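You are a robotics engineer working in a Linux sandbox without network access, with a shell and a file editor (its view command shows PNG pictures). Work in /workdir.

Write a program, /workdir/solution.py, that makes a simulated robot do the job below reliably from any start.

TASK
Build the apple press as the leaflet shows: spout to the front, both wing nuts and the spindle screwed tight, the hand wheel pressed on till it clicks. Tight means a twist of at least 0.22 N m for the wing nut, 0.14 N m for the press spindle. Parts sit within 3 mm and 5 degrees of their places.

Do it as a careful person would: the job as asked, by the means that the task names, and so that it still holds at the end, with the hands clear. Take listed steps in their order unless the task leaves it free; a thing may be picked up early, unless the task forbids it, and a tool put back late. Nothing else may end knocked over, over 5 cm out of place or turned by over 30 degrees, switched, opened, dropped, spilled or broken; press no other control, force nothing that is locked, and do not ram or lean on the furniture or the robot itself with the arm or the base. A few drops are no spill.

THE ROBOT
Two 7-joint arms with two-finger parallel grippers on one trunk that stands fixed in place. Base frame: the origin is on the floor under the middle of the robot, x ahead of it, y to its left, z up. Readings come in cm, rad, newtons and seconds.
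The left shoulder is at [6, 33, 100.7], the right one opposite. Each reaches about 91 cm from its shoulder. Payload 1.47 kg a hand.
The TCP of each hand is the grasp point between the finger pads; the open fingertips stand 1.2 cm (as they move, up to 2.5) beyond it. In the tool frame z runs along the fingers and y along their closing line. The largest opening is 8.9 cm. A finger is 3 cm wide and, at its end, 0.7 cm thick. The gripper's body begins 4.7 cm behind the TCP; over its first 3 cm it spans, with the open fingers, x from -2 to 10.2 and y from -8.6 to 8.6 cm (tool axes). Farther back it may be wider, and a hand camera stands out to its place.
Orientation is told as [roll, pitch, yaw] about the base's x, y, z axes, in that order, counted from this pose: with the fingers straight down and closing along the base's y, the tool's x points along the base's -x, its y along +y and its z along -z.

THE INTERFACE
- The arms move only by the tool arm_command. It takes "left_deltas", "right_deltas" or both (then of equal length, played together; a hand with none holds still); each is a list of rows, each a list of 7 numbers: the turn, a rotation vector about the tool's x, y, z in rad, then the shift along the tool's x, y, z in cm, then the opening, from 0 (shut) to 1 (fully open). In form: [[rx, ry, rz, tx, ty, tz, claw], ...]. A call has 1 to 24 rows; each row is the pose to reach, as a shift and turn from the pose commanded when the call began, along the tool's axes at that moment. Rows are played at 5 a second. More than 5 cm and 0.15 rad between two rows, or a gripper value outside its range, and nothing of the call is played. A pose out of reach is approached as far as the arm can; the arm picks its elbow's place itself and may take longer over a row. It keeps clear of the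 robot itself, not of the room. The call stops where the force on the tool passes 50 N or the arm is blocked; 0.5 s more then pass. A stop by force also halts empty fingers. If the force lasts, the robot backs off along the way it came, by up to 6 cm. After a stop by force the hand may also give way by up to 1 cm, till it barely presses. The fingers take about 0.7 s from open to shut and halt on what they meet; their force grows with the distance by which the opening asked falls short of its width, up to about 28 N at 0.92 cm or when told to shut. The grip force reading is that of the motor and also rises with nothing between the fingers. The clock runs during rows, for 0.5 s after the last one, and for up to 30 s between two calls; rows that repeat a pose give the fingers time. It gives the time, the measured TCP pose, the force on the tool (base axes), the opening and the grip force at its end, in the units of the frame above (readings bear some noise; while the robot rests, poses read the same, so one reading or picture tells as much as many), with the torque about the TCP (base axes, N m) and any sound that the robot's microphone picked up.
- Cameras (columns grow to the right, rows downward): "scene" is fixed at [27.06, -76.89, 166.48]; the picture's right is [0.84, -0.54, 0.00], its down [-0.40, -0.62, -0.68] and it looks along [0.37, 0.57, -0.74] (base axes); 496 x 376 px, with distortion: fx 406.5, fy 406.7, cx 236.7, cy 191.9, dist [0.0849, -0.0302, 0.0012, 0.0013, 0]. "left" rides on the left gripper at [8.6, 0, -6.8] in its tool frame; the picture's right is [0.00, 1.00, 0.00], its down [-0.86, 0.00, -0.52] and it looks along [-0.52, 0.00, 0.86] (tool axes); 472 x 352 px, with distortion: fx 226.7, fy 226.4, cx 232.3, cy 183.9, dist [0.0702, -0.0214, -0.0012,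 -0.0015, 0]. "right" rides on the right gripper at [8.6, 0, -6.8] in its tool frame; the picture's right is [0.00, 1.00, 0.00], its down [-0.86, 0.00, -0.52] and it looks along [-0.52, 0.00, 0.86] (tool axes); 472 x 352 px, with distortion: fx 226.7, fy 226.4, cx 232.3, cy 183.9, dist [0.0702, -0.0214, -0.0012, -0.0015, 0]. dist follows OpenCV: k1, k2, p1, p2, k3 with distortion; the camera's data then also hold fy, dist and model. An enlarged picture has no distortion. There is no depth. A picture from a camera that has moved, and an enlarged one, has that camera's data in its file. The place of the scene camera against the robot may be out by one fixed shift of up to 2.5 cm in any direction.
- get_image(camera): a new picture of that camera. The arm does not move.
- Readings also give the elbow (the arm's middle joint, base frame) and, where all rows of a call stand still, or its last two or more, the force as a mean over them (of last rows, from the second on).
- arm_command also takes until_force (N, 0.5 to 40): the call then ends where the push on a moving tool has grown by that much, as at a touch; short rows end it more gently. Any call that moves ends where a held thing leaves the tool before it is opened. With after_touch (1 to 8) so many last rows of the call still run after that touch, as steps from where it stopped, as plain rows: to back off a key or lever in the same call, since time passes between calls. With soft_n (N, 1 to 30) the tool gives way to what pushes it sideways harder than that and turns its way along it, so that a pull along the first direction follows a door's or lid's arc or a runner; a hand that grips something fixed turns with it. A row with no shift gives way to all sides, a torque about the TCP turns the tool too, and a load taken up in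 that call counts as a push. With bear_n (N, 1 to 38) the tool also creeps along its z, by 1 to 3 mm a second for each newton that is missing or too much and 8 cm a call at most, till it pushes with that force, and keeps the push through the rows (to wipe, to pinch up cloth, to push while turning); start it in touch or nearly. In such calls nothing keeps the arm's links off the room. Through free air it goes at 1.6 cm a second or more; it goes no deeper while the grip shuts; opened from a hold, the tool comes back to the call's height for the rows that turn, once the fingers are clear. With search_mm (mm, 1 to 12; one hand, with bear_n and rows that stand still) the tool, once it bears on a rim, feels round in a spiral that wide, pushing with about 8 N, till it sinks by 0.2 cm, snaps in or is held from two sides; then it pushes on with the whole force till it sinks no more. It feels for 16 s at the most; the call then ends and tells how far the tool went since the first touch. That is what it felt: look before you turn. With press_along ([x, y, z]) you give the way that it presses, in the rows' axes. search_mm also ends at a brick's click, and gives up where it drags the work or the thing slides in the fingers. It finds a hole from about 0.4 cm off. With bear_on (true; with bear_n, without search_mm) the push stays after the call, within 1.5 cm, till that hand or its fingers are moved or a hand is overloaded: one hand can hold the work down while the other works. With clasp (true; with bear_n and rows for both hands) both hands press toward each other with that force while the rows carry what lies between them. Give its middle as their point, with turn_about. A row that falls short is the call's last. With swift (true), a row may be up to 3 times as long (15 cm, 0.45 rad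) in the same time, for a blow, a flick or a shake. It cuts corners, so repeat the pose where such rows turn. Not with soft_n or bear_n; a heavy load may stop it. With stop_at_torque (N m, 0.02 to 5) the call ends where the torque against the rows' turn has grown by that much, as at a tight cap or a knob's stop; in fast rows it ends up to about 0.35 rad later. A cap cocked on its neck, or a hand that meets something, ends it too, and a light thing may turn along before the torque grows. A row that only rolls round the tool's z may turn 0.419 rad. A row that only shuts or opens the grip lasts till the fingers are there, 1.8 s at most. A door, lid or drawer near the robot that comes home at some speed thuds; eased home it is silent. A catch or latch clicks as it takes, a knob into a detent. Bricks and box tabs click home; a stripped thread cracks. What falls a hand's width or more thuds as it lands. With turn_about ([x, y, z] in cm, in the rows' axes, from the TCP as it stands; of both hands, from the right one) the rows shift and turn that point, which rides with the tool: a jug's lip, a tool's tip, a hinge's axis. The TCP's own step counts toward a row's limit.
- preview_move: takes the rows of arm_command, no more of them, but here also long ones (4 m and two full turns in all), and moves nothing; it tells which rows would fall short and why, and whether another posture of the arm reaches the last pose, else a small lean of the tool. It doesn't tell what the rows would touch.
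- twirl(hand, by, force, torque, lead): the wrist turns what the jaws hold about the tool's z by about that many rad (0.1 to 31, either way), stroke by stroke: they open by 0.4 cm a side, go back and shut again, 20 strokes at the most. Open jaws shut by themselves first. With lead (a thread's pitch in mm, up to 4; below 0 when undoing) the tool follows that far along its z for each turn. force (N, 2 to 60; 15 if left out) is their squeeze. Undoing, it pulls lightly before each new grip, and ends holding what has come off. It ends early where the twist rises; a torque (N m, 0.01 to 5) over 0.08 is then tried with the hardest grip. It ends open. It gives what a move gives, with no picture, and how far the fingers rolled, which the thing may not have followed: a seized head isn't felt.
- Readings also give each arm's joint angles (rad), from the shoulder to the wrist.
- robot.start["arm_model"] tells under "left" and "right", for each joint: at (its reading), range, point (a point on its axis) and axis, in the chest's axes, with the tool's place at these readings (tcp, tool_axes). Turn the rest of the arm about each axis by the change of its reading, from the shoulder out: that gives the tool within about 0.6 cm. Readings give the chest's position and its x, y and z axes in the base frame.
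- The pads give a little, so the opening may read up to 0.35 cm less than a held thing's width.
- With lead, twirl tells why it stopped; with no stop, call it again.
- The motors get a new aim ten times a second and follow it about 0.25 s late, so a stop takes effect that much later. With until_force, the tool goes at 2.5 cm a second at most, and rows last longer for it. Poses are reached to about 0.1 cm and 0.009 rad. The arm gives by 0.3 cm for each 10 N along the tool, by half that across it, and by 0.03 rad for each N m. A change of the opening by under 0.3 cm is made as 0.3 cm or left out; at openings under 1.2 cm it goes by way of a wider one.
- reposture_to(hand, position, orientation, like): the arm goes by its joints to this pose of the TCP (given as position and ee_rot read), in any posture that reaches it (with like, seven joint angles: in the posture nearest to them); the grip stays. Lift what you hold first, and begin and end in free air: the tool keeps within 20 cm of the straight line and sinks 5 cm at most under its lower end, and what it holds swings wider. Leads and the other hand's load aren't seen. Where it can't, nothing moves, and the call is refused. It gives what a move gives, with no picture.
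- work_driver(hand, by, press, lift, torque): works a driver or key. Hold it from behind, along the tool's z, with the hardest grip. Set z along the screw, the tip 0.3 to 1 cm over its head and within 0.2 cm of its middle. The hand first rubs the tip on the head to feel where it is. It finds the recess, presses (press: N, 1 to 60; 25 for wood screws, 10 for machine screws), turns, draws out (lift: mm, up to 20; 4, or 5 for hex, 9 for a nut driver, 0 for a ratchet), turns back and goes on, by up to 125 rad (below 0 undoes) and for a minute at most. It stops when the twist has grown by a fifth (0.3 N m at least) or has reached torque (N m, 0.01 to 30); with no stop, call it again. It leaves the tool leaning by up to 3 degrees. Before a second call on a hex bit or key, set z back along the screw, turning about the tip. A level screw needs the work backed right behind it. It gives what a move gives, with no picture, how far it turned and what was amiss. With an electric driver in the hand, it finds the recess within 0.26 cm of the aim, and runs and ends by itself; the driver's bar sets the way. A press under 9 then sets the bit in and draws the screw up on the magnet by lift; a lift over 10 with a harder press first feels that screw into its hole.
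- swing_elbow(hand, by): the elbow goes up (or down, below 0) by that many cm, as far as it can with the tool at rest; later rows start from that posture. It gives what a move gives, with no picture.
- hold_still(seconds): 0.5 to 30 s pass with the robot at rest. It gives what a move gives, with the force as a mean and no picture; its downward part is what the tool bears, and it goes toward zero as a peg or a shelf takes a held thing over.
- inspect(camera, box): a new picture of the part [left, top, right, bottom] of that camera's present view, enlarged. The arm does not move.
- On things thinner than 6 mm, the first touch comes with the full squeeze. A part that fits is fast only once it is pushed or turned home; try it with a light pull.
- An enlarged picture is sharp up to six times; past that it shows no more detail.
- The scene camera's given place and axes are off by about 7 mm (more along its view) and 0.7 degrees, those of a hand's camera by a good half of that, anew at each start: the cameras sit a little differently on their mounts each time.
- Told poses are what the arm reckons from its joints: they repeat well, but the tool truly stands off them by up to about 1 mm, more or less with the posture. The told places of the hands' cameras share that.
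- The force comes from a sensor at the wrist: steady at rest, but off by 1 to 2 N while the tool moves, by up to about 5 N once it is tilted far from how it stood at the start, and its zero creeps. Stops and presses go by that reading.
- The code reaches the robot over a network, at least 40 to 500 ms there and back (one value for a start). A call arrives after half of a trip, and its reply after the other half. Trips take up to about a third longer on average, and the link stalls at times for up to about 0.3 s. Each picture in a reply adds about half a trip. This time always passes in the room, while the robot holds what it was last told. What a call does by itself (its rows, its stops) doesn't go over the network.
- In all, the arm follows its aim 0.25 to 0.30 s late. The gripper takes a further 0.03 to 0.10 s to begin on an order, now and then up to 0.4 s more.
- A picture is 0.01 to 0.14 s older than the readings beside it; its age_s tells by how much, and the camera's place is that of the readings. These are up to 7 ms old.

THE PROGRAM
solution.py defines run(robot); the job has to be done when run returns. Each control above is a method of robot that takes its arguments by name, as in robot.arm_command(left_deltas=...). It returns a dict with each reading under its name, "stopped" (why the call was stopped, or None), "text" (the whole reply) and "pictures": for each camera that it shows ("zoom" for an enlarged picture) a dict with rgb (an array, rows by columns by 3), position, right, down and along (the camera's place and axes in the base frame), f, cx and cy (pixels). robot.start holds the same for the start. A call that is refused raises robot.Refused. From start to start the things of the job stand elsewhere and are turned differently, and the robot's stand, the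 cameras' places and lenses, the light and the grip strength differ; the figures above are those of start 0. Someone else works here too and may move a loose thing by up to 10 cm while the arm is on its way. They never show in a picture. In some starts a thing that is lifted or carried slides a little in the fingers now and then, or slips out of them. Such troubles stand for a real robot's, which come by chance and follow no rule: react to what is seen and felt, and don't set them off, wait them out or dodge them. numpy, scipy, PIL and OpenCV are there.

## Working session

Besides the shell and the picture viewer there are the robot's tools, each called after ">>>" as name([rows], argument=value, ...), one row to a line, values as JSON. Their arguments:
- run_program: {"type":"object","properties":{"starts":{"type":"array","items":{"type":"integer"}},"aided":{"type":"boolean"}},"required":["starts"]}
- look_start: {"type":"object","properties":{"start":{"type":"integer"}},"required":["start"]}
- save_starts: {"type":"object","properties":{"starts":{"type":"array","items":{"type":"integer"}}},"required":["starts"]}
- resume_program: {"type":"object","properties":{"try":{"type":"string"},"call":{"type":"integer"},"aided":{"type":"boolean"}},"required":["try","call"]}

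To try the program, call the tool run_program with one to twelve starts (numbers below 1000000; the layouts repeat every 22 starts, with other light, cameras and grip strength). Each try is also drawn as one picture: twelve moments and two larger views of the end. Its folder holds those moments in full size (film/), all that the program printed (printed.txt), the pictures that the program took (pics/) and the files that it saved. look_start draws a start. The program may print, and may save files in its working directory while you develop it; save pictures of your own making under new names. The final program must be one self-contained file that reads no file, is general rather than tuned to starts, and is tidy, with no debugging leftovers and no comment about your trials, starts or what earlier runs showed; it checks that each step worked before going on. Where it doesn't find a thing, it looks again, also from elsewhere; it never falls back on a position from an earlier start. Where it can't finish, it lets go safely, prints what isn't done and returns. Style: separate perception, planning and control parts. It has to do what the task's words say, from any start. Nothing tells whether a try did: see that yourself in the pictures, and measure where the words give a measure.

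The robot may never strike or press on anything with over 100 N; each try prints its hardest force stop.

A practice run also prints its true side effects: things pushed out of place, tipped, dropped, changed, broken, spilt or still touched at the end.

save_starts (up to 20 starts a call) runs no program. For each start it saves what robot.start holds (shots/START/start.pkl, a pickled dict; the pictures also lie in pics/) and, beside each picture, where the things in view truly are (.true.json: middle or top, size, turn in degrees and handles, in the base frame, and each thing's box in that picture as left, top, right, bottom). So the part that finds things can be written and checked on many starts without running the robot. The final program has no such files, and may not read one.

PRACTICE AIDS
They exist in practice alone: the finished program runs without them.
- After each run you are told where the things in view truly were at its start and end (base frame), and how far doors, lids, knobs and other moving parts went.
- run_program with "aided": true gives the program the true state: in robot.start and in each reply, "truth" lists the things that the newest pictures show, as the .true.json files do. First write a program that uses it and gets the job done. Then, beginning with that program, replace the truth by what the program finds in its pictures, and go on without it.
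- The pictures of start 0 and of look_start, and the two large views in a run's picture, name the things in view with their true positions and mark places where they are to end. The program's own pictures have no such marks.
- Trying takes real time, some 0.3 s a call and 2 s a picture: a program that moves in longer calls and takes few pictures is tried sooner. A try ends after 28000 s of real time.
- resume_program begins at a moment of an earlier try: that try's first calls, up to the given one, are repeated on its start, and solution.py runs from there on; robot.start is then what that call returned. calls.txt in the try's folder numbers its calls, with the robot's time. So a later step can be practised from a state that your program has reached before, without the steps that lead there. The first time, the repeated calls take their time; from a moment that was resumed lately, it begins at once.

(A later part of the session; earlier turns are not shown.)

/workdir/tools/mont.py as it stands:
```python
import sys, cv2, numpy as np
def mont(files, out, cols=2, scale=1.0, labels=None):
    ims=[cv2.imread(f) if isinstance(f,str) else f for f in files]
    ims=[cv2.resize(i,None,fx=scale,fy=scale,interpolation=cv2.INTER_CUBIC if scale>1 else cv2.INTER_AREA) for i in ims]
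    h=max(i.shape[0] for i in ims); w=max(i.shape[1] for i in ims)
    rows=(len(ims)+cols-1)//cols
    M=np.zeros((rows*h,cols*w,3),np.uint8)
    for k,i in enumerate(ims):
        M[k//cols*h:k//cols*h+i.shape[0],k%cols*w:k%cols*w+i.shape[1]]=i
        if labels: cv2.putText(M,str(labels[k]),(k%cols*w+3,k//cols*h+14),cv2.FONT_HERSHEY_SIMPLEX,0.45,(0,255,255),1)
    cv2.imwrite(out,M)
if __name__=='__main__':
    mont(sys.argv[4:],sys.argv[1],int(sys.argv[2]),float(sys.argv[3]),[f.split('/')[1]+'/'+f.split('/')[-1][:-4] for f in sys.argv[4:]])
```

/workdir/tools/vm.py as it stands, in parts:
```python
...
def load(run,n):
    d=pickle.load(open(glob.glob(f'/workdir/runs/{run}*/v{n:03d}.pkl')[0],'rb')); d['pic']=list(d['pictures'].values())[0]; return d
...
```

```bash
cd /workdir; cat src/a_geometry.py; cat src/b_parts.py
```

```text
"""Builds the apple press with two arms.

The file has five parts: geometry, the catalogue of parts, perception, planning and control.
Lengths are in cm, angles in rad, and poses are 4 x 4 matrices in the robot's base frame.
"""
import functools
import itertools
from dataclasses import dataclass, field

import cv2
import numpy as np
from scipy.spatial.transform import Rotation

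# ======================================================================================
# Geometry
# ======================================================================================

PI = np.pi
DEG = PI / 180
EYE = np.eye(4)
UP = np.array([0.0, 0.0, 1.0])


def unit(v):
    v = np.asarray(v, float)
    return v / np.maximum(np.linalg.norm(v, axis=-1, keepdims=True), 1e-12)


def wrap(angle, period=2 * PI):
    return (angle + period / 2) % period - period / 2


def shift(x=0.0, y=0.0, z=0.0):
    pose = np.eye(4)
    pose[:3, 3] = x, y, z
    return pose


def turn(x=0.0, y=0.0, z=0.0):
    """The pose that turns by the rotation vector (x, y, z)."""
    pose = np.eye(4)
    pose[:3, :3] = cv2.Rodrigues(np.array([x, y, z], float))[0]
    return pose


def inv(pose):
    back = np.eye(4)
    back[:3, :3] = pose[:3, :3].T
    back[:3, 3] = -pose[:3, :3].T @ pose[:3, 3]
    return back


def apply(pose, points):
    return np.asarray(points, float) @ pose[:3, :3].T + pose[:3, 3]


def rotvec(pose):
    return Rotation.from_matrix(pose[:3, :3]).as_rotvec()


def yaw_of(pose):
    return np.arctan2(pose[1, 0], pose[0, 0])


def tilt_of(pose):
    return np.arccos(np.clip(pose[2, 2], -1, 1))


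def about(point, rotation):
    return shift(*point) @ rotation @ shift(*-np.asarray(point))


def gap(a, b):
    """Distance and angle between two poses."""
    step = inv(a) @ b
    return np.linalg.norm(step[:3, 3]), np.linalg.norm(rotvec(step))


def blend(a, b, share):
    step = inv(a) @ b
    return a @ shift(*share * step[:3, 3]) @ turn(*share * rotvec(step))


def spread(a, b, spacing):
    """Evenly spaced points between a and b, without the ends."""
    a, b = np.asarray(a, float), np.asarray(b, float)
    count = max(1, int(round(np.linalg.norm(b - a) / spacing)))
    return a + (b - a) * ((np.arange(count) + 0.5) / count)[:, None]


def rectangle(half_x, half_y, corner=0.0, facets=1):
    """Outline of a rectangle, anticlockwise, with its corners cut or rounded."""
    points = []
    for k, (sx, sy) in enumerate(((1, 1), (-1, 1), (-1, -1), (1, -1))):
        for a in np.linspace(0, PI / 2, facets + 1 if corner else 1) + k * PI / 2:
            points.append((sx * (half_x - corner) + corner * np.cos(a), sy * (half_y - corner) + corner * np.sin(a)))
    return np.array(points)


def polygon(radius, sides):
    a = np.arange(sides) * 2 * PI / sides
    return radius * np.column_stack([np.cos(a), np.sin(a)])


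def edge_rows(points, tangent, normal_a, normal_b, crease):
    """Edge samples as rows of: point, tangent, the two faces' normals, and 1 if it shows as a crease."""
    columns = [np.broadcast_to(c, points.shape) for c in (points, tangent, normal_a, normal_b)]
    return np.hstack(columns + [np.full((len(points), 1), float(crease))])


def moved_rows(pose, rows):
    """Rows that begin with a point and go on with directions, taken into another frame."""
    out = rows.copy()
    for k in range(0, rows.shape[1] - 2, 3):
        out[:, k:k + 3] = rows[:, k:k + 3] @ pose[:3, :3].T
    out[:, :3] += pose[:3, 3]
    return out


def line_mark(outline, z, spacing, at=EYE):
    """Edge samples of a closed outline that is drawn on, or sunk into, an upward face."""
    corners = np.column_stack([outline, np.full(len(outline), z)])
    rows = [edge_rows(spread(a, b, spacing), unit(b - a), UP, UP, True)
            for a, b in zip(corners, np.roll(corners, -1, axis=0))]
    return moved_rows(at, np.vstack(rows))


def round_mark(radius, z, spacing, at=EYE):
    around = np.pad(polygon(1.0, max(20, int(2 * PI * radius / spacing))), ((0, 0), (0, 1)))
    return moved_rows(at, edge_rows(around * radius + UP * z, np.cross(UP, around), UP, UP, True))


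class Solid:
    """A ring, a disc or a convex outline, drawn out along z from `low` to `high`."""

    def __init__(self, colour, low, high, radius=None, bore=0.0, outline=None, bevel=(0.0, 0.0), at=EYE):
        self.colour, self.low, self.high, self.bore, self.bevel = colour, low, high, bore, bevel
        self.at, self.back, self.round = at, inv(at), outline is None
        self.outline = polygon(radius, 72) if self.round else np.asarray(outline, float)
        sides = unit(np.roll(self.outline, -1, axis=0) - self.outline)
        self.normals = np.column_stack([sides[:, 1], -sides[:, 0]])
        self.offsets = (self.normals * self.outline).sum(1)
        self.radius = np.linalg.norm(self.outline, axis=1).max()
        self.middle = apply(at, (0, 0, (low + high) / 2))
        self.extent = np.hypot(self.radius, (high - low) / 2)

    def distance(self, points):
        """Signed distance of points that are given in the part's frame."""
        p = apply(self.back, points)
        if self.round:
            r = np.hypot(p[:, 0], p[:, 1])
            side = np.maximum(r - self.radius, self.bore - r) if self.bore else r - self.radius
        else:
            side = (p[:, :2] @ self.normals.T - self.offsets).max(1)
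        end = np.maximum(self.low - p[:, 2], p[:, 2] - self.high)
        return np.where((side > 0) & (end > 0), np.hypot(side, end), np.maximum(side, end))

    def hides(self, points, eye, shrink):
        """Which of the lines from the points to the eye pass through the solid."""
        p = apply(self.back, points)
        d = apply(self.back, eye) - p
        dz = np.where(np.abs(d[:, 2]) < 1e-9, 1e-9, d[:, 2])
        ta, tb = (self.low + shrink - p[:, 2]) / dz, (self.high - shrink - p[:, 2]) / dz
        enter, leave = np.maximum(np.minimum(ta, tb), 0), np.minimum(np.maximum(ta, tb), 1)
        p, d = p[:, :2], d[:, :2]
        if self.round:
            nearest = np.clip(-(p * d).sum(1) / ((d * d).sum(1) + 1e-12), enter, np.maximum(enter, leave))
            r = [np.linalg.norm(p + t[:, None] * d, axis=1) for t in (nearest, enter, leave)]
            through = r[0] < self.radius - shrink
            if self.bore:
                through &= np.maximum(r[1], r[2]) > self.bore + shrink
            return through & (enter < leave)
        rate = d @ self.normals.T
        rate[np.abs(rate) < 1e-9] = 1e-9
        t = (self.offsets - shrink - p @ self.normals.T) / rate
        enter = np.maximum(enter, np.where(rate < 0, t, -np.inf).max(1))
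        return enter < np.minimum(leave, np.where(rate > 0, t, np.inf).min(1))

    def _walls(self):
        """The outline and, for a ring, the bore: (corners, outward normals of the sides, bevels)."""
        yield self.outline, self.normals, self.bevel
        if self.bore:
            yield self.outline * self.bore / self.radius, -self.normals, (0.0, 0.0)

    def edges(self, spacing):
        rows = []
        for corners, normals, (foot, top) in self._walls():
            corners, normals = (np.pad(a, ((0, 0), (0, 1))) for a in (corners, normals))
            skip = max(1, min(3, int(spacing / np.linalg.norm(corners[1] - corners[0])))) if self.round else 1
            for k, (a, b, n) in enumerate(zip(corners, np.roll(corners, -1, axis=0), normals)):
                upright = spread(a + UP * (self.low + foot), a + UP * (self.high - top), spacing)
                rows.append(edge_rows(upright, UP, n, normals[k - 1], n @ normals[k - 1] < 0.5))
                if k % skip:
                    continue
                along, tangent = spread(a, b, spacing), unit(b - a)
                for z, out, bevel in ((self.low, -UP, foot), (self.high, UP, top)):
                    if bevel:
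                        slope = unit(n + out)
                        rows.append(edge_rows(along + UP * z - out * bevel, tangent, n, slope, False))
                        rows.append(edge_rows(along + UP * z - n * bevel, tangent, slope, out, False))
                    else:
                        rows.append(edge_rows(along + UP * z, tangent, n, out, True))
        return moved_rows(self.at, np.vstack(rows))

    def skin(self, spacing):
        """Rows of (point, normal) that cover the surface."""
        rows = []
        levels = np.linspace(self.low, self.high, 2 + int((self.high - self.low) / spacing))
        for corners, normals, _ in self._walls():
            skip = max(1, min(9, int(spacing / np.linalg.norm(corners[1] - corners[0])))) if self.round else 1
            for a, b, n in list(zip(corners, np.roll(corners, -1, axis=0), normals))[::skip]:
                for p in np.linspace(a, b, 1 + int(np.linalg.norm(b - a) / spacing), endpoint=False):
                    rows += [(*p, z, *n, 0) for z in levels]
        (x0, y0), (x1, y1) = self.outline.min(0), self.outline.max(0)
        grid = np.array([(x, y, self.low) for x in spread([x0], [x1], spacing)[:, 0]
                         for y in spread([y0], [y1], spacing)[:, 0]])
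        grid = grid[self.distance(apply(self.at, grid)) < 1e-6]
        rows += [(x, y, z, 0, 0, up) for x, y, _ in grid for z, up in ((self.low, -1), (self.high, 1))]
        return moved_rows(self.at, np.array(rows))


def block(colour, x, y, z, at=EYE):
    """A box between the given pairs of bounds."""
    outline = rectangle(abs(x[1] - x[0]) / 2, abs(y[1] - y[0]) / 2)
    return Solid(colour, min(z), max(z), outline=outline, at=at @ shift(np.mean(x), np.mean(y)))


class Shape:
    """A rigid thing made of solids, with the edges that a camera can see on it."""

    def __init__(self, solids, spacing, marks=(), drawn=None):
        self.solids, self.spacing = solids, spacing
        drawn = solids if drawn is None else drawn
        self.edges = np.vstack([np.zeros((0, 13))] + [s.edges(spacing) for s in drawn] + list(marks))
        skins = [s.skin(min(2 * spacing, max(0.5, s.extent / 3))) for s in solids]
        colours = np.concatenate([[s.colour] * len(k) for s, k in zip(solids, skins)])
        skin = np.vstack(skins)
        outside = self.distance(skin[:, :3]) > -0.05
        self.skin, self.colours = skin[outside], colours[outside]
        self.points = self.skin[:, :3]
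        self.middle = (self.points.min(0) + self.points.max(0)) / 2
        self.extent = np.linalg.norm(self.points - self.middle, axis=1).max()

    def distance(self, points):
        return np.min([s.distance(points) for s in self.solids], axis=0)

    def hides(self, points, eye, shrink=0.02):
        hidden = np.zeros(len(points), bool)
        for solid in self.solids:
            hidden |= solid.hides(points, eye, max(solid.bevel) * 0.6 + shrink)
        return hidden


# ======================================================================================
# Catalogue: the parts of the press and the hand
# ======================================================================================

POST_X, POST_TOP, ROD_TOP, BASE_TOP = 10.76, 9.5, 17.9, 1.29
PAN_FLOOR, DISC_FACE, DISC_TOP, SLOT_RADIUS, SLOT_FLOOR = 0.25, 1.8, 3.2, 4.9, 0.6
STAVE_LENGTH, SPACER_LENGTH, BEAM_TOP, BUSH_TOP = 7.5, 4.0, 2.4, 3.2
THREAD_LENGTH, COLLAR_TOP, PIN_TOP, HOLDER_FLOOR = 4.9, 6.5, 7.88, 1.0
HOOP_RECESS, HUB_TOP = 1.1, 2.6
FLIP = turn(x=PI)


@dataclass
class Site:
    """A place where the jaws can close on a part: across the y of `at`, coming along its -z or askew of it."""
    at: np.ndarray
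    width: float
    depths: tuple
    cost: float = 0.0
    askew: float = 90 * DEG


@dataclass
class Kind:
    """A kind of thing: its shape, how it can rest on the table, which turns leave it the same, how to hold it."""
    name: str
    shape: Shape
    colour: str
    stances: list
    twins: list = field(default_factory=lambda: [EYE])
    sites: list = field(default_factory=list)
    count: int = 1
    plain: bool = False


def turns(count, flips=False):
    return [turn(z=2 * PI * k / count) @ flip for k in range(count) for flip in ([EYE, flips] if flips is not False else [EYE])]


def on_side(height, lean=0.0):
    return shift(z=height) @ turn(x=PI / 2 - lean)


def base_kind():
    solids = [Solid("green", 0, BASE_TOP, outline=rectangle(13, 9.5, 1.95, 5), bevel=(0, 0.15))]
    for side in (-1, 1):
        post = shift(side * POST_X)
        solids += [Solid("green", BASE_TOP, 1.9, 1.19, bevel=(0, 0.3), at=post),
                   Solid("steel", BASE_TOP, POST_TOP, 0.9, at=post), Solid("steel", POST_TOP, ROD_TOP, 0.37, at=post)]
        solids += [Solid("green", BASE_TOP, 2.47, 0.46, bevel=(0, 0.3), at=shift(side * x, y))
                   for x, y in ((1.48, -8.4), (6.98, 4.9))]
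    label = line_mark(rectangle(3.0, 1.13), BASE_TOP, 0.2, shift(8.54, -7.84))
    return Kind("base", Shape(solids, 0.4, [label]), "green", [(EYE, 2 * PI)])


def pan_kind():
    solids = [Solid("white", 0, 2.19, 8.0, 7.69), Solid("blue", 2.19, 2.4, 8.0, 7.69),
              Solid("white", PAN_FLOOR, 1.38, 0.61, bevel=(0, 0.15)),
              Solid("white", 7.9, 11.2, 0.6, at=shift(z=0.84) @ turn(x=PI / 2))]
    shape = Shape(solids + [Solid("white", 0, PAN_FLOOR, 7.9)], 0.4, drawn=solids)
    sites = [Site(shift(z=0.85) @ spin, 1.22, (0.45, 0.3), askew=45 * DEG) for spin in turns(12)[:6]]
    sites += [Site(spin @ shift(0, 7.85, 1.5), 0.35, (1.1, 0.6), 2.0, 45 * DEG) for spin in turns(12)]
    return Kind("pan", shape, "white", [(EYE, 2 * PI)], sites=sites)


def slot(k):
    return turn(z=k * PI / 4) @ shift(0, SLOT_RADIUS, SLOT_FLOOR)


def disc_kind():
    solids = [Solid("wood", 0, DISC_FACE, 6.3, bevel=(0, 0.08)), Solid("wood", DISC_FACE, DISC_TOP, 1.58, bevel=(0, 0.1))]
    slots = [line_mark(rectangle(1.62, 0.42), DISC_FACE - SLOT_FLOOR, 0.25, slot(k)) for k in range(8)]
    sites = [Site(shift(z=2.55) @ turn(z=k * PI / 12), 3.16, (0.6, 0.35), askew=45 * DEG) for k in range(3)]
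    return Kind("disc", Shape(solids, 0.3, slots), "wood", [(EYE, PI / 4)], turns(8), sites)


def stave_kind():
    shape = Shape([Solid("wood", 0, STAVE_LENGTH, outline=rectangle(1.6, 0.4, 0.1), bevel=(0.1, 0.1))], 0.2)
    sites = [Site(shift(z=6.3), 0.8, (1.0, 0.5)), Site(shift(z=6.4) @ turn(z=PI / 2), 3.2, (0.9, 0.4), 0.8)]
    stances = [(on_side(0.4), PI), (on_side(1.6) @ turn(z=PI / 2), PI), (EYE, PI)]
    return Kind("stave", shape, "wood", stances, turns(2, about((0, 0, STAVE_LENGTH / 2), FLIP)), sites, 8)


def hoop_kind():
    solids = [Solid("red", 0, 1.6, 6.0, 5.6, bevel=(0.1, 0.1)), Solid("red", HOOP_RECESS, 1.6, 5.8, 4.68)]
    lugs = [block("red", (-0.74, 0.74), (side * 5.9, side * 7.8), (0, 1.6)) for side in (-1, 1)]
    drawn = [Solid("red", 0, 1.6, 6.0, bevel=(0.1, 0.1))] + lugs
    sites = [Site(shift(0, 7.0, 0.9) @ turn(z=PI / 2), 1.48, (0.7, 0.4), 0.5, 50 * DEG)]
    sites += [Site(turn(z=a * DEG) @ shift(0, 5.34, 1.0), 1.32, (0.8, 0.4), 1.0, 50 * DEG) for a in range(45, 136, 15)]
    shape = Shape(solids + lugs, 0.3, [round_mark(4.68, 1.6, 0.3)], drawn)
    return Kind("hoop", shape, "red", [(EYE, PI)], turns(2), sites)


def plate_kind():
    solids = [Solid("wood", 0, 1.18, 4.35, bevel=(0.1, 0.1)), Solid("wood", 1.18, 6.1, 1.59, bevel=(0, 0.2)),
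              Solid("steel", 6.1, 6.2, 1.04)]
    return Kind("plate", Shape(solids, 0.25), "wood", [(EYE, 0), (on_side(3.92, 29.5 * DEG) @ shift(z=-0.3), 2 * PI)],
                turns(24), [Site(shift(z=4.8), 3.18, (1.3, 0.7))])


def spacer_kind():
    ends = [round_mark(0.54, 0, 0.15, at) for at in (shift(z=SPACER_LENGTH), FLIP)]
    shape = Shape([Solid("brass", 0, SPACER_LENGTH, 1.09)], 0.15, ends)
    return Kind("spacer", shape, "brass", [(EYE, 0), (on_side(1.09), PI)],
                turns(24, about((0, 0, SPACER_LENGTH / 2), FLIP)), [Site(shift(z=3.0), 2.18, (1.0, 0.5))], 2)


def beam_kind():
    solids = [block("green", (-12.6, 12.6), (-1.7, 1.7), (0, BEAM_TOP)), Solid("brass", BEAM_TOP, BUSH_TOP, 1.4)]
    marks = [round_mark(0.65, BUSH_TOP, 0.2)]
    marks += [round_mark(r, BEAM_TOP, 0.2, shift(side * POST_X)) for side in (-1, 1) for r in (0.7, 0.41)]
    return Kind("beam", Shape(solids, 0.35, marks), "green", [(EYE, PI)], turns(2),
                [Site(shift(z=1.5), 3.4, (1.2, 0.7), askew=40 * DEG)])


def nut_kind():
    wing = [(0.8, 0.27), (1.95, 0.77), (2.25, 1.87), (1.72, 2.24), (0.8, 1.37)]
    solids = [Solid("steel", 0, 1.32, 0.9, 0.52)]
    solids += [Solid("steel", -0.17, 0.17, outline=wing, at=spin @ turn(x=PI / 2)) for spin in turns(2)]
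    sites = [Site(shift(z=1.87) @ turn(z=PI / 2), 4.5, (1.2, 0.7, 0.4))]
    return Kind("nut", Shape(solids, 0.1), "steel", [(EYE, PI), (on_side(0.9), 2 * PI)], turns(2), sites, 2)


def spindle_kind():
    solids = [Solid("steel", 0, THREAD_LENGTH, 0.56, bevel=(0.1, 0)),
              Solid("steel", THREAD_LENGTH, COLLAR_TOP, outline=polygon(1.4, 12), at=turn(z=PI / 12)),
              Solid("steel", COLLAR_TOP, PIN_TOP, 0.49, bevel=(0, 0.15))]
    sites = [Site(shift(z=COLLAR_TOP - 0.8), 2.7, (0.9, 0.5)), Site(shift(z=PIN_TOP - 0.7), 0.98, (0.5,), 1.5),
             Site(shift(z=THREAD_LENGTH - 1.4), 1.16, (0.5,), 2.0)]
    return Kind("spindle", Shape(solids, 0.15), "steel", [(on_side(0.55, 9 * DEG), 2 * PI)], turns(12), sites)


def wheel_kind():
    solids = [Solid("red", 0, 1.0, 4.57, 3.77, bevel=(0.23, 0.23)), Solid("red", 0, HUB_TOP, 1.3, bevel=(0, 0.23))]
    solids += [Solid("red", 1.2, 3.9, 0.3, at=spin @ shift(z=0.55) @ turn(y=PI / 2)) for spin in turns(5)]
    sites = [Site(shift(z=1.8) @ turn(z=k * 14.4 * DEG), 2.6, (0.7, 0.4), askew=45 * DEG) for k in range(5)]
    return Kind("wheel", Shape(solids, 0.25), "red", [(EYE, 2 * PI / 5)], turns(5), sites)


def rack_slots(rack):
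    return [rack @ shift(4.6 * (i - 1.5), y, 0.6) for i in range(4) for y in (-3.2, 3.2)]


KINDS = {kind.name: kind for kind in (
    base_kind(), beam_kind(), pan_kind(), disc_kind(), hoop_kind(), wheel_kind(), plate_kind(),
    Kind("rack", Shape([block("brown", (-9.5, 9.5), (-5, 5), (0, 1.8))], 0.4), "brown", [(EYE, PI)], turns(2)),
    stave_kind(),
    Kind("holder", Shape([Solid("brown", 0, 2.8, 2.2)], 0.2, [round_mark(0.65, 2.8, 0.2)]), "brown", [(EYE, 0)]),
    spacer_kind(), spindle_kind(), nut_kind())}

FULL_OPENING = 8.88
CAMERA_MOUNT = shift(8.63, 0, -6.8) @ turn(y=-31.25 * DEG) @ turn(z=PI / 2)


def fingertip(opening):
    """How far the fingertips stand beyond the TCP; the linkage carries them forward as it shuts."""
    return np.sqrt(5.5 ** 2 - (opening / 2 - 0.893) ** 2) - 2.97


@functools.lru_cache(None)
def finger_outline(opening):
    """The two fingers as the hand's camera sees them, in the tool frame."""
    tip, solids = fingertip(opening) - 0.04, []
    for side in turns(2):
        at = side @ shift(0, opening / 2, tip) @ turn(x=-PI / 2)
        solids += [Solid("black", 0, 0.23, outline=rectangle(1.51, 1.876, 0.284, 3) + (0, 1.95), bevel=(0.05, 0), at=at),
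                   Solid("black", 0.23, 0.705, outline=rectangle(1.584, 1.95, 0.334, 3) + (0, 1.95), at=at),
                   Solid("black", 0.705, 1.36, outline=rectangle(0.857, 2, 0.686, 4) + (0, 2.8), at=at)]
    shape = Shape(solids, 0.12)
    shape.edges = shape.edges[shape.edges[:, 2] > tip - 2.9]
    shape.edges[:, 12] = 0
    return shape


@functools.lru_cache(None)
def finger_screen(opening):
    """Blocks that cover all that the fingers hide in the hand's picture, in the tool frame."""
    tip, y, solids = fingertip(opening), opening / 2, []
    for side in turns(2):
        solids += [block("black", (-1.65, 1.65), (y - 0.03, y + 0.8), (tip - 4.0, tip + 0.05), side),
                   block("black", (-0.95, 0.95), (y, y + 1.45), (tip - 4.0, tip - 0.7), side),
                   block("black", (-1.6, 1.6), (y - 0.1, y + 2.0), (tip - 6.0, tip - 3.8), side),
                   block("black", (-1.6, 1.6), (0.5 * y - 0.3, y + 5.0), (tip - 9.0, tip - 4.8), side)]
    return Shape(solids, 3.0, drawn=[])


@functools.lru_cache(None)
def hand_balls(opening):
    """Balls (x, y, z, radius) that cover the hand, in the tool frame; those on the pads have no radius."""
    tip, y = fingertip(opening), opening / 2
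    pad = [(x, tip - d) for x in np.linspace(-1.55, 1.55, 7) for d in np.arange(0, 4, 0.48)]
    pad = [(0.92 * x, z - 0.1) if abs(x) > 1.5 and z == tip else (x, z) for x, z in pad]
    half = [(x, y + out, z, 0) for x, z in pad for out in (0, 0.7)]
    half += [(x, y + 1.36, tip - d, 0) for x in (-0.7, 0, 0.7) for d in np.arange(1.0, 4.2, 0.6)]
    knuckle, elbow = np.array([y + 1.1, tip - 4.7]), np.array([0.8 * y + 4.3, tip - 6.7 - 0.25 * y])
    links = np.vstack([np.linspace(knuckle, elbow, 7), np.linspace(elbow, (4.5, -8.5), 4)])
    half += [(x, *p, 0.75) for p in links for x in (-0.4, 0.4)]
    half += [(x, *p, 0.7) for p in np.linspace(knuckle, (1.8, -5.2), 5) for x in (-0.8, 0.8)]
    half += [(x * (1.2 + 0.16 * d), side * (4.1 - 0.06 * d), -5.7 - d, 1.0) for d in np.arange(0, 10, 1.5)
             for x, side in ((-1, 0.15), (-1, 0.5), (-1, 0.9), (0, 1), (1, 0.9), (1, 0.5), (1, 0.15), (0, 0.3))]
    half = np.array(half)
    rest = [(9.2, 0, -8.1, 2.0), (-4.4, 0, -11.9, 2.6), (0, 0, -17, 4.4), (0, 0, -21, 4.4), (0, 0, -24.5, 4.6)]
    rest += [(*p, 1.0) for p in np.linspace((8, 0, -9), (3, 0, -12.2), 5)]
    return np.vstack([half, half * (1, -1, 1, 1), rest])
```

```bash
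cd /workdir; cat src/c_fitting.py; cat tools/env.py; cat exp/lib0.py; cat exp/e4.py
```

```text
# ======================================================================================
# Perception: fitting shapes to pictures
# ======================================================================================

class View:
    """An undistorted picture, the true pose of its camera and the things that ride in front of it."""

    def __init__(self, picture, pose, riders=(), balance=1.0):
        self.rgb = np.asarray(picture["rgb"], np.float32) * np.float32(balance)
        self.f, self.centre = picture["f"], np.array([picture["cx"], picture["cy"]])
        self.size = np.array(self.rgb.shape[1::-1])
        self.riders = list(riders)
        self.place(pose)
        self._smooth, self._flow, self._tints = {}, {}, {}

    def place(self, pose):
        self.pose, self.back, self.eye = pose, inv(pose), pose[:3, 3]

    def project(self, points):
        p = apply(self.back, points)
        return self.centre + self.f * p[..., :2] / np.maximum(p[..., 2:], 1e-3)

    def covers(self, points, border=4):
        pixels = self.project(points)
        return (pixels > border).all(-1) & (pixels < self.size - 1 - border).all(-1)

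    def pixel_size(self, point):
        return max(apply(self.back, point)[2], 1.0) / self.f

    def on_level(self, pixels, z):
        """Where the pixels' lines of sight meet the height z."""
        rays = np.concatenate([(pixels - self.centre) / self.f, np.ones_like(pixels[..., :1])], -1)
        rays = rays @ self.pose[:3, :3].T
        return self.eye + rays * (z - self.eye[2]) / np.minimum(rays[..., 2:], -1e-3)

    def smooth(self, blur):
        blur = max(0.8, round(2 * blur) / 2)
        if blur not in self._smooth:
            self._smooth[blur] = cv2.GaussianBlur(self.rgb, (0, 0), blur)
        return self._smooth[blur]

    def flow(self, blur):
        """Per pixel, the doubled direction of the colour gradient: length 1 at an edge, 0 on a plain face."""
        blur = max(1.0, round(2 * blur) / 2)
        if blur not in self._flow:
            image = self.smooth(max(0.8, 0.5 * blur))
            dx, dy = (cv2.Sobel(image, cv2.CV_32F, *order, scale=0.125) for order in ((1, 0), (0, 1)))
            xx, yy, xy = (dx * dx).sum(2), (dy * dy).sum(2), (dx * dy).sum(2)
            faint = (4.0 / max(1.0, 0.5 * blur)) ** 2
            flow = np.dstack([xx - yy, 2 * xy]) / (xx + yy + faint)[..., None]
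            self._flow[blur] = cv2.GaussianBlur(flow, (0, 0), 0.5 * blur)
        return self._flow[blur]

    def in_sight(self, shape, pose, local, others):
        """Which of a shape's own points lie in the picture and are hidden by nothing."""
        points = apply(pose, local)
        seen = self.covers(points)
        seen[seen] = ~shape.hides(local[seen], apply(inv(pose), self.eye))
        middle = apply(pose, shape.middle) - self.eye
        for other, at in itertools.chain(self.riders, others):
            to_other = apply(at, other.middle) - self.eye
            along = np.clip(to_other @ middle / (middle @ middle), 0, 1)
            if seen.any() and np.linalg.norm(to_other - along * middle) < other.extent + along * shape.extent:
                back = inv(at)
                seen[seen] = ~other.hides(apply(back, points[seen]), apply(back, self.eye))
        return seen

    def contour(self, shape, pose, others=()):
        """The visible outline and creases of a shape: points and tangents in the base frame."""
        rows = shape.edges
        sight = apply(inv(pose), self.eye) - rows[:, :3]
        a, b = (sight * rows[:, 6:9]).sum(1) > 0, (sight * rows[:, 9:12]).sum(1) > 0
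        rows = rows[(a ^ b) | (a & (rows[:, 12] > 0))]
        rows = moved_rows(pose, rows[self.in_sight(shape, pose, rows[:, :3], others), :6])
        return rows[:, :3], rows[:, 3:]

    def across(self, points, tangents):
        """Pixels of contour points and the unit normals of the contour there."""
        pixels = self.project(points)
        along = unit(self.project(points + 0.01 * tangents) - pixels)
        return pixels, along[:, ::-1] * (-1, 1)

    def nearest_edges(self, pixels, normals, reach):
        """Offset along each normal to the best edge within `reach` pixels, and that edge's strength (0 to 1)."""
        step = max(0.6, reach / 8)
        offsets = step * np.arange(-10, 11)
        image, along = self.smooth(0.6 * step), normals[:, ::-1] * (1, -1)
        line = pixels[:, None] + offsets[:, None] * normals[:, None]
        strips = [sample(image, line + side * max(1.5, step) * along[:, None]) for side in (-1, 0, 1)]
        profile = sum(strips) / 3
        slope = np.linalg.norm(profile[:, 2:] - profile[:, :-2], axis=2)
        askew = np.linalg.norm(strips[2] - strips[0], axis=2)[:, 2:-2] * step / max(1.5, step)
        left, mid, right = slope[:, :-2], slope[:, 1:-1], slope[:, 2:]
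        strength = mid / (mid + 8.0 + 2 * askew) * ((mid >= left) & (mid > right))
        best = np.argmax(strength * np.sqrt(np.sqrt(mid)) * np.exp(-(offsets[2:-2] / reach) ** 2), axis=1)
        pick = np.arange(len(pixels)), best
        fine = 0.5 * (left[pick] - right[pick]) / np.minimum(left[pick] - 2 * mid[pick] + right[pick], -1e-6)
        return offsets[2:-2][best] + step * np.clip(fine, -0.5, 0.5), strength[pick]

    def measure(self, shape, pose, reach, others, centre):
        """Per contour point: its miss (cm), its weight, and the miss's change with a small shift and turn."""
        points, tangents = self.contour(shape, pose, others)
        if len(points) < 3:
            return np.zeros(0), np.zeros(0), np.zeros((0, 6))
        pixels, normals = self.across(points, tangents)
        pixel = self.pixel_size(points.mean(0))
        offset, strength = self.nearest_edges(pixels, normals, max(2.0, reach / pixel))
        p = apply(self.back, points)
        plane = np.column_stack([normals, -(normals * p[:, :2]).sum(1) / p[:, 2]]) @ self.pose[:3, :3].T
        return offset * p[:, 2] / self.f, strength, np.hstack([plane, np.cross(points - centre, plane)])


def sample(image, pixels):
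    pixels = np.asarray(pixels, np.float32)
    flat = pixels.reshape(-1, pixels.shape[-2], 2)
    values = cv2.remap(image, flat, None, cv2.INTER_LINEAR, borderMode=cv2.BORDER_REPLICATE)
    return values.reshape(pixels.shape[:-1] + image.shape[2:])


@dataclass
class Fit:
    pose: np.ndarray
    support: float
    count: int


def freedom(shifts, turns, axes=EYE):
    """How far a pose may be off: spreads of shift (cm) and turn (rad) along the axes of a frame."""
    spreads = np.zeros((6, 6))
    spreads[:3, :3], spreads[3:, 3:] = axes[:3, :3] * shifts, axes[:3, :3] * turns
    return spreads


ON_LEVEL = freedom((1, 1, 0), (0, 0, 0.3))
NEAR_LEVEL = freedom((1, 1, 0.15), (0, 0, 0.3))
LOOSE = freedom((1, 1, 0.5), (0.15, 0.15, 0.3))


def reaches(first, last=0.06):
    return np.geomspace(max(first, last), last, 4 + int(2.5 * np.log2(max(first, last) / last)))


def weigh(miss, strength, reach, pixel):
    scale = max(0.5 * reach, 0.7 * pixel)
    return strength ** 2 / (1 + (miss / scale) ** 2) ** 2 / (4 * scale) ** 2


def fit(views, shape, pose, spreads=ON_LEVEL, reach=0.4, others=(), centre=None):
    """Moves a pose, as far as `spreads` allows, till the shape's contour lies on the pictures' edges."""
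    anchor = shape.middle if centre is None else centre
    total = np.zeros(6)
    for window in reaches(reach):
        middle = apply(pose, anchor)
        normal, pull = np.eye(6), -total
        for view in views:
            miss, strength, change = view.measure(shape, pose, window, others, middle)
            weight, change = weigh(miss, strength, window, view.pixel_size(middle)), change @ spreads
            normal += change.T @ (change * weight[:, None])
            pull += change.T @ (weight * miss)
        step = np.linalg.solve(normal, pull)
        total += step
        move = spreads @ step
        pose = shift(*move[:3]) @ about(middle, turn(*move[3:])) @ pose
    return Fit(pose, *support(views, shape, pose, others))


def support(views, shape, pose, others=()):
    """The share of the visible contour that lies on an edge, and the number of its points."""
    hits, middle = [np.zeros(0)], apply(pose, shape.middle)
    for view in views:
        miss, strength, _ = view.measure(shape, pose, 0.08, others, middle)
        tolerance = max(0.06, view.pixel_size(middle))
        hits.append(np.clip(2.5 * strength - 0.5, 0, 1) * np.exp(-(miss / tolerance) ** 4))
    hits = np.concatenate(hits)
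    return hits.sum() / max(len(hits), 12), len(hits)


def sweep(view, shape, pose, offsets, step, others=(), limit=90):
    """How well the contour follows the picture's edges, for each of many shifts of a pose."""
    points, tangents = view.contour(shape, pose, others)
    if len(points) < 8:
        return np.zeros(len(offsets))
    keep = np.linspace(0, len(points) - 1, min(limit, len(points))).astype(int)
    points, (_, normals) = points[keep], view.across(points[keep], tangents[keep])
    doubled = np.column_stack([normals[:, 0] ** 2 - normals[:, 1] ** 2, 2 * normals[:, 0] * normals[:, 1]])
    flow = view.flow(min(8.0, 0.8 * step / view.pixel_size(points.mean(0))))
    return (sample(flow, view.project(points + offsets[:, None])) * doubled).sum(2).mean(1)


def lattice(step, *halves):
    axes = [step * np.arange(-int(half / step), int(half / step) + 1) for half in halves]
    return np.stack(np.meshgrid(*axes, indexing="ij"), -1).reshape(-1, len(halves))


def finger_views(shots):
    """Pictures of a hand's own fingers, given as (picture, opening), as (view, tool pose, shape)."""
    return [(View(picture, CAMERA_MOUNT), EYE, finger_outline(round(opening, 2))) for picture, opening in shots]


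def rough_mount(fingers):
    offsets = lattice(0.1, 1.3, 1.3, 1.3)
    scores = sum(sweep(view, shape, EYE, offsets, 0.1, limit=60) for view, _, shape in fingers)
    return shift(*-offsets[np.argmax(scores)]) @ CAMERA_MOUNT


def adjust_mount(mount, fingers, sights=(), pose=EYE):
    """Refines the camera's pose on the hand, and with it the pose of a thing that was seen from several sides.

    `fingers` and `sights` are (view, tool pose, shape); the fingers' shape stands still in the tool frame.
    """
    spreads = np.zeros((12, 12))
    spreads[:6, :6], spreads[6:, 6:] = freedom((2, 2, 2), (0.05, 0.05, 0.05)), freedom((3, 3, 3), (0.003, 0.003, 1))
    total = np.zeros(12)
    for window in np.geomspace(0.15, 0.03, 14):
        normal, pull = np.eye(12), -total
        for k, (view, tool, shape) in enumerate(list(fingers) + list(sights)):
            own = k < len(fingers)
            at, reach = (EYE, window) if own else (pose, 3 * window)
            view.place(tool @ mount)
            miss, strength, change = view.measure(shape, at, reach, (), at[:3, 3])
            about_tool = change[:, 3:] + np.cross(at[:3, 3] - tool[:3, 3], change[:, :3])
            change = np.hstack([-change[:, :3] @ tool[:3, :3], -about_tool @ tool[:3, :3], change * (not own)]) @ spreads
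            weight = weigh(miss, strength, reach, view.pixel_size(at[:3, 3]))
            normal += change.T @ (change * weight[:, None])
            pull += change.T @ (weight * miss)
        step = np.linalg.solve(normal, pull)
        total += step
        move = spreads @ step
        mount = shift(*move[:3]) @ turn(*move[3:6]) @ mount
        pose = shift(*move[6:9]) @ about(pose[:3, 3], turn(*move[9:])) @ pose
    return mount, pose, min(support([view], shape, EYE)[0] for view, _, shape in fingers)
import os,sys,glob,json,pickle,time; os.environ['OMP_NUM_THREADS']='1'; os.environ['OPENBLAS_NUM_THREADS']='1'
sys.path.insert(0,'/workdir/tools')
for _f in sorted(glob.glob('/workdir/src/[a-z]_*.py')): exec(compile(open(_f).read(),_f,'exec'))
cv2.setNumThreads(1); np.set_printoptions(suppress=True,linewidth=200,precision=3)
from mont import mont
def load(run,n):
    d=pickle.load(open(glob.glob(f'/workdir/runs/{run}/v{n:03d}.pkl')[0],'rb')); d['pic']=list(d['pictures'].values())[0]; return d
def toolpose(d):
    h=d['hand']; T=shift(*d[h+'_position']); T[:3,:3]=Rotation.from_euler('xyz',d[h+'_ee_rot']).as_matrix()@np.diag([-1,1,-1]); return T
def truth(s):
    T={}
    for c in('scene','left','right'):
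        for t in json.load(open(f'/workdir/shots/{s}/pics/000_{c}.true.json'))['things']: T[(t['name'],tuple(t['centre']))]=t
    out=[]
    for t in T.values():
        n=t['name'].split()[-1]; P=shift(*t['centre'][:2],t['foot_top_z'][0])@turn(z=t['yaw']*DEG)
        out.append((n,P@shift(0,1.6) if n=='pan' else P))
    return out
def draw(v,items,sc=1.0,col=(0,255,0)):
    im=cv2.resize(np.clip(v.rgb[:,:,::-1],0,255).astype('u1'),None,fx=sc,fy=sc,interpolation=cv2.INTER_CUBIC)
    for sh,po in items:
        P,_=v.contour(sh,po,[o for o in items if o[1] is not po])
        for x,y in (v.project(P)+.5)*sc-.5: cv2.circle(im,(int(round(x*16)),int(round(y*16))),9,col,-1,cv2.LINE_AA,4)
    return im
import pickle, time
import numpy as np, cv2
from scipy.spatial.transform import Rotation as Rot
DOWN = np.diag([-1.0, 1.0, -1.0])
def rv(v): return Rot.from_rotvec(v).as_matrix()
def rz(a): return rv([0,0,a])
def ry(a): return rv([0,a,0])
def rx(a): return rv([a,0,0])
def ori(yaw=0.0, tilt=0.0):
    return rz(np.radians(yaw)) @ ry(-np.radians(tilt)) @ DOWN
class Bot:
    def __init__(s, robot):
        s.r=robot; s.last=robot.start; s.claw={'left':1.0,'right':1.0}; s.n=0
    def pose(s,h):
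        return np.array(s.last[h+'_position'],float), Rot.from_euler('xyz',s.last[h+'_ee_rot']).as_matrix()@DOWN
    def move(s,h,p,R=None,claw=None,step=3.0,**kw):
        p0,R0=s.pose(h)
        if R is None: R=R0
        if claw is not None: s.claw[h]=claw
        d=R0.T@(np.array(p)-p0); w=Rot.from_matrix(R0.T@R).as_rotvec()
        n=int(max(1,np.ceil(np.linalg.norm(d)/step),np.ceil(np.linalg.norm(w)/0.13)))
        m=min(n,22)
        rows=[[*(w*k/n),*(d*k/n),s.claw[h]] for k in range(1,m+1)]
        rows+= [rows[-1]]*2
        s.last=s.r.arm_command(**{h+'_deltas':[[float(x) for x in r] for r in rows]},**kw)
        if s.last['stopped']: print('STOP',s.last['stopped'])
        elif n>m: return s.move(h,p,R,claw,step,**kw)
        return s.last
    def cam(s,h):
        p,R=s.pose(h)
        A=np.array([[0,1,0],[-.8549,0,-.5188],[-.5188,0,.8549]])
        return p+R@np.array([8.6,0,-6.8]), A@R.T
    def zoom(s,h,pt,half):
        c,A=s.cam(h); q=A@(np.array(pt)-c); k=s.r.start['pictures'][h]
        x,y=q[:2]/q[2]; r2=x*x+y*y; g=1+k['dist'][0]*r2+k['dist'][1]*r2*r2
        u,v=k['f']*x*g+k['cx'],k['fy']*y*g+k['cy']; hh=max(k['f']*half/q[2],29.4); hw=hh*472/352
        hh=min(hh,175); hw=min(hw,235)
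        u=np.clip(u,hw,472-hw); v=np.clip(v,hh,352-hh)
        r=s.r.inspect(camera=h,box=[int(u-hw),int(v-hh),int(u+hw),int(v+hh)])
        s.keep(r,h); return r
    def image(s,h):
        r=s.r.get_image(camera=h); s.keep(r,h); return r
    def keep(s,r,h):
        d={k:v for k,v in {**s.last,**r}.items() if k!='pictures'}; d['hand']=h
        d['pictures']={k:dict(v) for k,v in r['pictures'].items()}
        pickle.dump(d,open(f'v{s.n:03d}.pkl','wb')); s.n+=1
    def aim(s,h,pt,dist,yaw,lean):
        """camera looks at pt from dist; lean = angle of the line of sight from vertical"""
        R=ori(yaw,lean-31.25)
        along=R@np.array([-.5188,0,.8549])
        return np.array(pt)-dist*along-R@np.array([8.6,0,-6.8]),R
    def rep(s,h,p,R,like=None):
        e=Rot.from_matrix(R@DOWN).as_euler('xyz')
        kw={} if like is None else {'like':list(map(float,like))}
        s.last=s.r.reposture_to(hand=h,position=list(map(float,p)),orientation=list(map(float,e)),**kw); return s.last
    def say(s,h,tag=''):
        r=s.last; print(tag,r['t'],r[h+'_position'],r[h+'_ee_rot'],'q',r[h+'_joint angles'],'w',r[h+'_grip_width'],'F',r[h+'_ft_force'],r['stopped'])
def run(robot):
    b=Bot(robot)
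    def still(): b.last=robot.hold_still(seconds=0.6)
    def box(h,bx): b.keep(robot.inspect(camera=h,box=bx),h)
    def like(h,p,j7=0):
        az=np.arctan2(p[1]-(33 if h=='left' else -33),p[0]-6)*(-1 if h=='left' else 1)
        return [az,0,0,1.9,0,.6,az*(1 if h=='right' else -1)+j7]
    def go(h,p,R,j7=0):
        try: b.rep(h,p,R,like(h,p,j7))
        except robot.Refused as e: print('refused',h,p,e)
        still()
    go('left',[53,24,112],ori(180,-31.25))
    for h,ys,fp in (('right',(-10,-36,-60),[70,-58,104]),('left',(24,),[70,32,104])):
        for y in ys:
            go(h,[53,y,112],ori(180,-31.25))
            box(h,[70,0,400,246]); box(h,[138,95,326,235]); box(h,[138,0,326,140])
        go(h,fp,ori(180,-50))
        for c,bx in((1,[45,72,425,352]),(0.55,[100,150,370,352]),(0.2,[130,190,340,346])):
            b.move(h,b.pose(h)[0],claw=c); still(); box(h,bx)
        b.move(h,b.pose(h)[0],claw=1)
    for h,pt,views in(('left',[66,18,75],((180,0),(110,20),(250,20),(180,30),(290,35))),('right',[70,-32,75],((180,0),(100,20),(250,20),(180,30),(60,35)))):
        for yaw,lean in views:
            p,R=b.aim(h,pt,36,yaw,lean)
            go(h,p,R,-np.radians(yaw-180)); b.zoom(h,pt,17)
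        go(h,[45,35*(1 if h=='left' else -1),112],ori(180,-31.25))
```

View /workdir/start0/pics/000_scene.png

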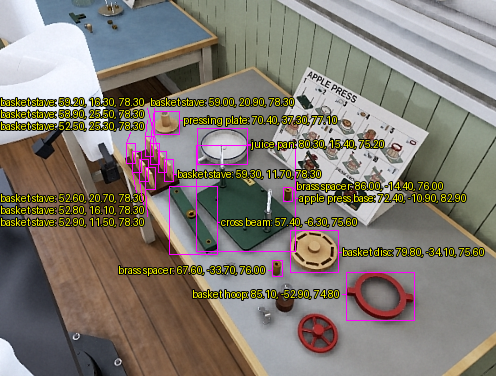

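```bash
cd /workdir; cat tools/vm.py tools/mont.py; ls runs/005_start0 | head -60; ls runs/007_start0 | head -50; cat runs/007_start0/calls.txt | head -40; python3 -c "
import pickle
d=pickle.load(open('shots/0/start.pkl','rb'))
print(d.keys()); print(d['arm_model'])"
```

```text
import sys,pickle,glob,cv2
sys.path.insert(0,'/workdir/tools')
from mont import mont
def load(run,n):
    d=pickle.load(open(glob.glob(f'/workdir/runs/{run}*/v{n:03d}.pkl')[0],'rb')); d['pic']=list(d['pictures'].values())[0]; return d
if __name__=='__main__':
    out,run,cols,sc=sys.argv[1:5]; ns=[int(x) for x in sys.argv[5:]]
    mont([load(run,n)['pic']['rgb'][:,:,::-1].copy() for n in ns],out,int(cols),float(sc),ns)
import sys, cv2, numpy as np
def mont(files, out, cols=2, scale=1.0, labels=None):
    ims=[cv2.imread(f) if isinstance(f,str) else f for f in files]
    ims=[cv2.resize(i,None,fx=scale,fy=scale,interpolation=cv2.INTER_CUBIC if scale>1 else cv2.INTER_AREA) for i in ims]
    h=max(i.shape[0] for i in ims); w=max(i.shape[1] for i in ims)
    rows=(len(ims)+cols-1)//cols
    M=np.zeros((rows*h,cols*w,3),np.uint8)
    for k,i in enumerate(ims):
        M[k//cols*h:k//cols*h+i.shape[0],k%cols*w:k%cols*w+i.shape[1]]=i
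        if labels: cv2.putText(M,str(labels[k]),(k%cols*w+3,k//cols*h+14),cv2.FONT_HERSHEY_SIMPLEX,0.45,(0,255,255),1)
    cv2.imwrite(out,M)
if __name__=='__main__':
    mont(sys.argv[4:],sys.argv[1],int(sys.argv[2]),float(sys.argv[3]),[f.split('/')[1]+'/'+f.split('/')[-1][:-4] for f in sys.argv[4:]])
calls.txt
film.png
printed.txt
solution.py
v000.pkl
v001.pkl
v002.pkl
v003.pkl
v004.pkl
v005.pkl
v006.pkl
v007.pkl
v008.pkl
v009.pkl
v010.pkl
v011.pkl
v012.pkl
v013.pkl
v014.pkl
v015.pkl
v016.pkl
v017.pkl
v018.pkl
v019.pkl
v020.pkl
v021.pkl
v022.pkl
v023.pkl
v024.pkl
v025.pkl
v026.pkl
v027.pkl
v028.pkl
v029.pkl
v030.pkl
v031.pkl
v032.pkl
v033.pkl
v034.pkl
v035.pkl
v036.pkl
v037.pkl
v038.pkl
v039.pkl
v040.pkl
v041.pkl
v042.pkl
v043.pkl
v044.pkl
v045.pkl
v046.pkl
v047.pkl
v048.pkl
v049.pkl
v050.pkl
v051.pkl
v052.pkl
v053.pkl
v054.pkl
v055.pkl
calls.txt
film
film.png
pics
printed.txt
solution.py
v000.pkl
v001.pkl
v002.pkl
v003.pkl
v004.pkl
v005.pkl
v006.pkl
v007.pkl
v008.pkl
v009.pkl
v010.pkl
v011.pkl
v012.pkl
v013.pkl
v014.pkl
v015.pkl
v016.pkl
v017.pkl
v018.pkl
v019.pkl
v020.pkl
v021.pkl
v022.pkl
v023.pkl
v024.pkl
v025.pkl
v026.pkl
v027.pkl
1 3.7 s reposture_to
2 5.0 s hold_still
3 9.3 s reposture_to
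4 10.6 s hold_still
5 10.7 s inspect
6 10.9 s inspect
7 11.1 s inspect
8 12.9 s reposture_to
9 14.2 s hold_still
10 14.3 s inspect
11 14.5 s inspect
12 14.7 s inspect
13 16.5 s reposture_to
14 17.7 s hold_still
15 17.8 s inspect
16 18.0 s inspect
17 18.2 s inspect
18 20.2 s reposture_to
19 21.4 s hold_still
20 22.7 s arm_command
21 23.9 s hold_still
22 24.1 s inspect
23 25.8 s arm_command
24 27.1 s hold_still
25 27.2 s inspect
26 28.7 s arm_command
27 30.0 s hold_still
28 30.1 s inspect
29 32.0 s arm_command
30 32.9 s reposture_to
31 34.1 s hold_still
32 34.3 s inspect
33 34.5 s inspect
34 34.7 s inspect
35 36.5 s reposture_to
36 37.7 s hold_still
37 39.0 s arm_command
38 40.2 s hold_still
39 40.3 s inspect
40 42.0 s arm_command
dict_keys(['stopped', 'text', 't', 'left_position', 'left_ee_rot', 'left_ft_force', 'left_ft_torque', 'left_grip_width', 'left_gripper_force', 'left_joint angles', 'left_elbow', 'right_position', 'right_ee_rot', 'right_ft_force', 'right_ft_torque', 'right_grip_width', 'right_gripper_force', 'right_joint angles', 'right_elbow', 'chest position', 'chest axes', 'pictures', 'arm_model'])
{'left': {'at': [1.09607, -0.49847, -0.42691, 2.11656, -0.19984, 1.48632, -2.40855], 'range': [[-3.05433, 3.05433], [-2.02458, 2.05949], [-3.05433, 3.05433], [-0.05236, 3.15905], [-3.05433, 3.05433], [-1.65806, 3.10669], [-3.05433, 3.05433]], 'point': [[6.0, 33.0, 0.0], [6.0, 33.0, 0.0], [-0.4, 45.46, 25.73], [3.45, 42.72, 28.02], [30.31, 20.6, 32.71], [30.31, 20.6, 32.71], [35.96, 15.51, 23.01]], 'axis': [[0.0, 0.0, -1.0], [0.8894, 0.457, 0.0], [0.2185, -0.4252, -0.8783], [0.6435, 0.7395, -0.1979], [-0.7405, 0.6668, 0.084], [0.6692, 0.7431, -0.0002], [-0.0001, 0.0003, 1.0]], 'slides': [False, False, False, False, False, False, False], 'tcp': [35.96, 15.5, 8.03], 'tool_axes':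 [[-1.0, 0.0001, -0.0001], [0.0001, 1.0, -0.0003], [0.0001, -0.0003, -1.0]]}, 'right': {'at': [0.81001, -0.26215, -0.14224, 1.95425, -0.03718, 1.44705, -2.46493], 'range': [[-3.05433, 3.05433], [-2.02458, 2.05949], [-3.05433, 3.05433], [-0.05236, 3.15905], [-3.05433, 3.05433], [-1.65806, 3.10669], [-3.05433, 3.05433]], 'point': [[6.0, -33.0, 0.0], [6.0, -33.0, 0.0], [0.76, -38.5, 28.3], [4.76, -35.38, 29.65], [32.18, -13.71, 33.1], [32.18, -13.71, 33.1], [38.1, -8.95, 23.4]], 'axis': [[0.0, 0.0, 1.0], [-0.7243, 0.6895, 0.0], [-0.1787, -0.1877, 0.9658], [-0.6226, 0.7817, 0.0367], [0.7734, 0.6218, -0.1234], [-0.6266, 0.7794, -0.0001], [0.0001, -0.0001, -1.0]], 'slides': [False, False, False, False, False, False, False], 'tcp': [38.1, -8.95, 8.43], 'tool_axes': [[-1.0, -0.0005, -0.0001], [-0.0005, 1.0, -0.0001], [0.0001, -0.0001, -1.0]]}}
```

```bash
cd /workdir; python3 tools/vm.py v/a.png 005 8 0.33 $(seq 0 55); python3 tools/vm.py v/b.png 007_start0 4 0.62 0 1 2 3 4 5 6 7 8 12 13 14; python3 -c "
import cv2;print(cv2.imread('v/a.png').shape,cv2.imread('v/b.png').shape)"
```

```text
(812, 1248, 3) (654, 1172, 3)
```

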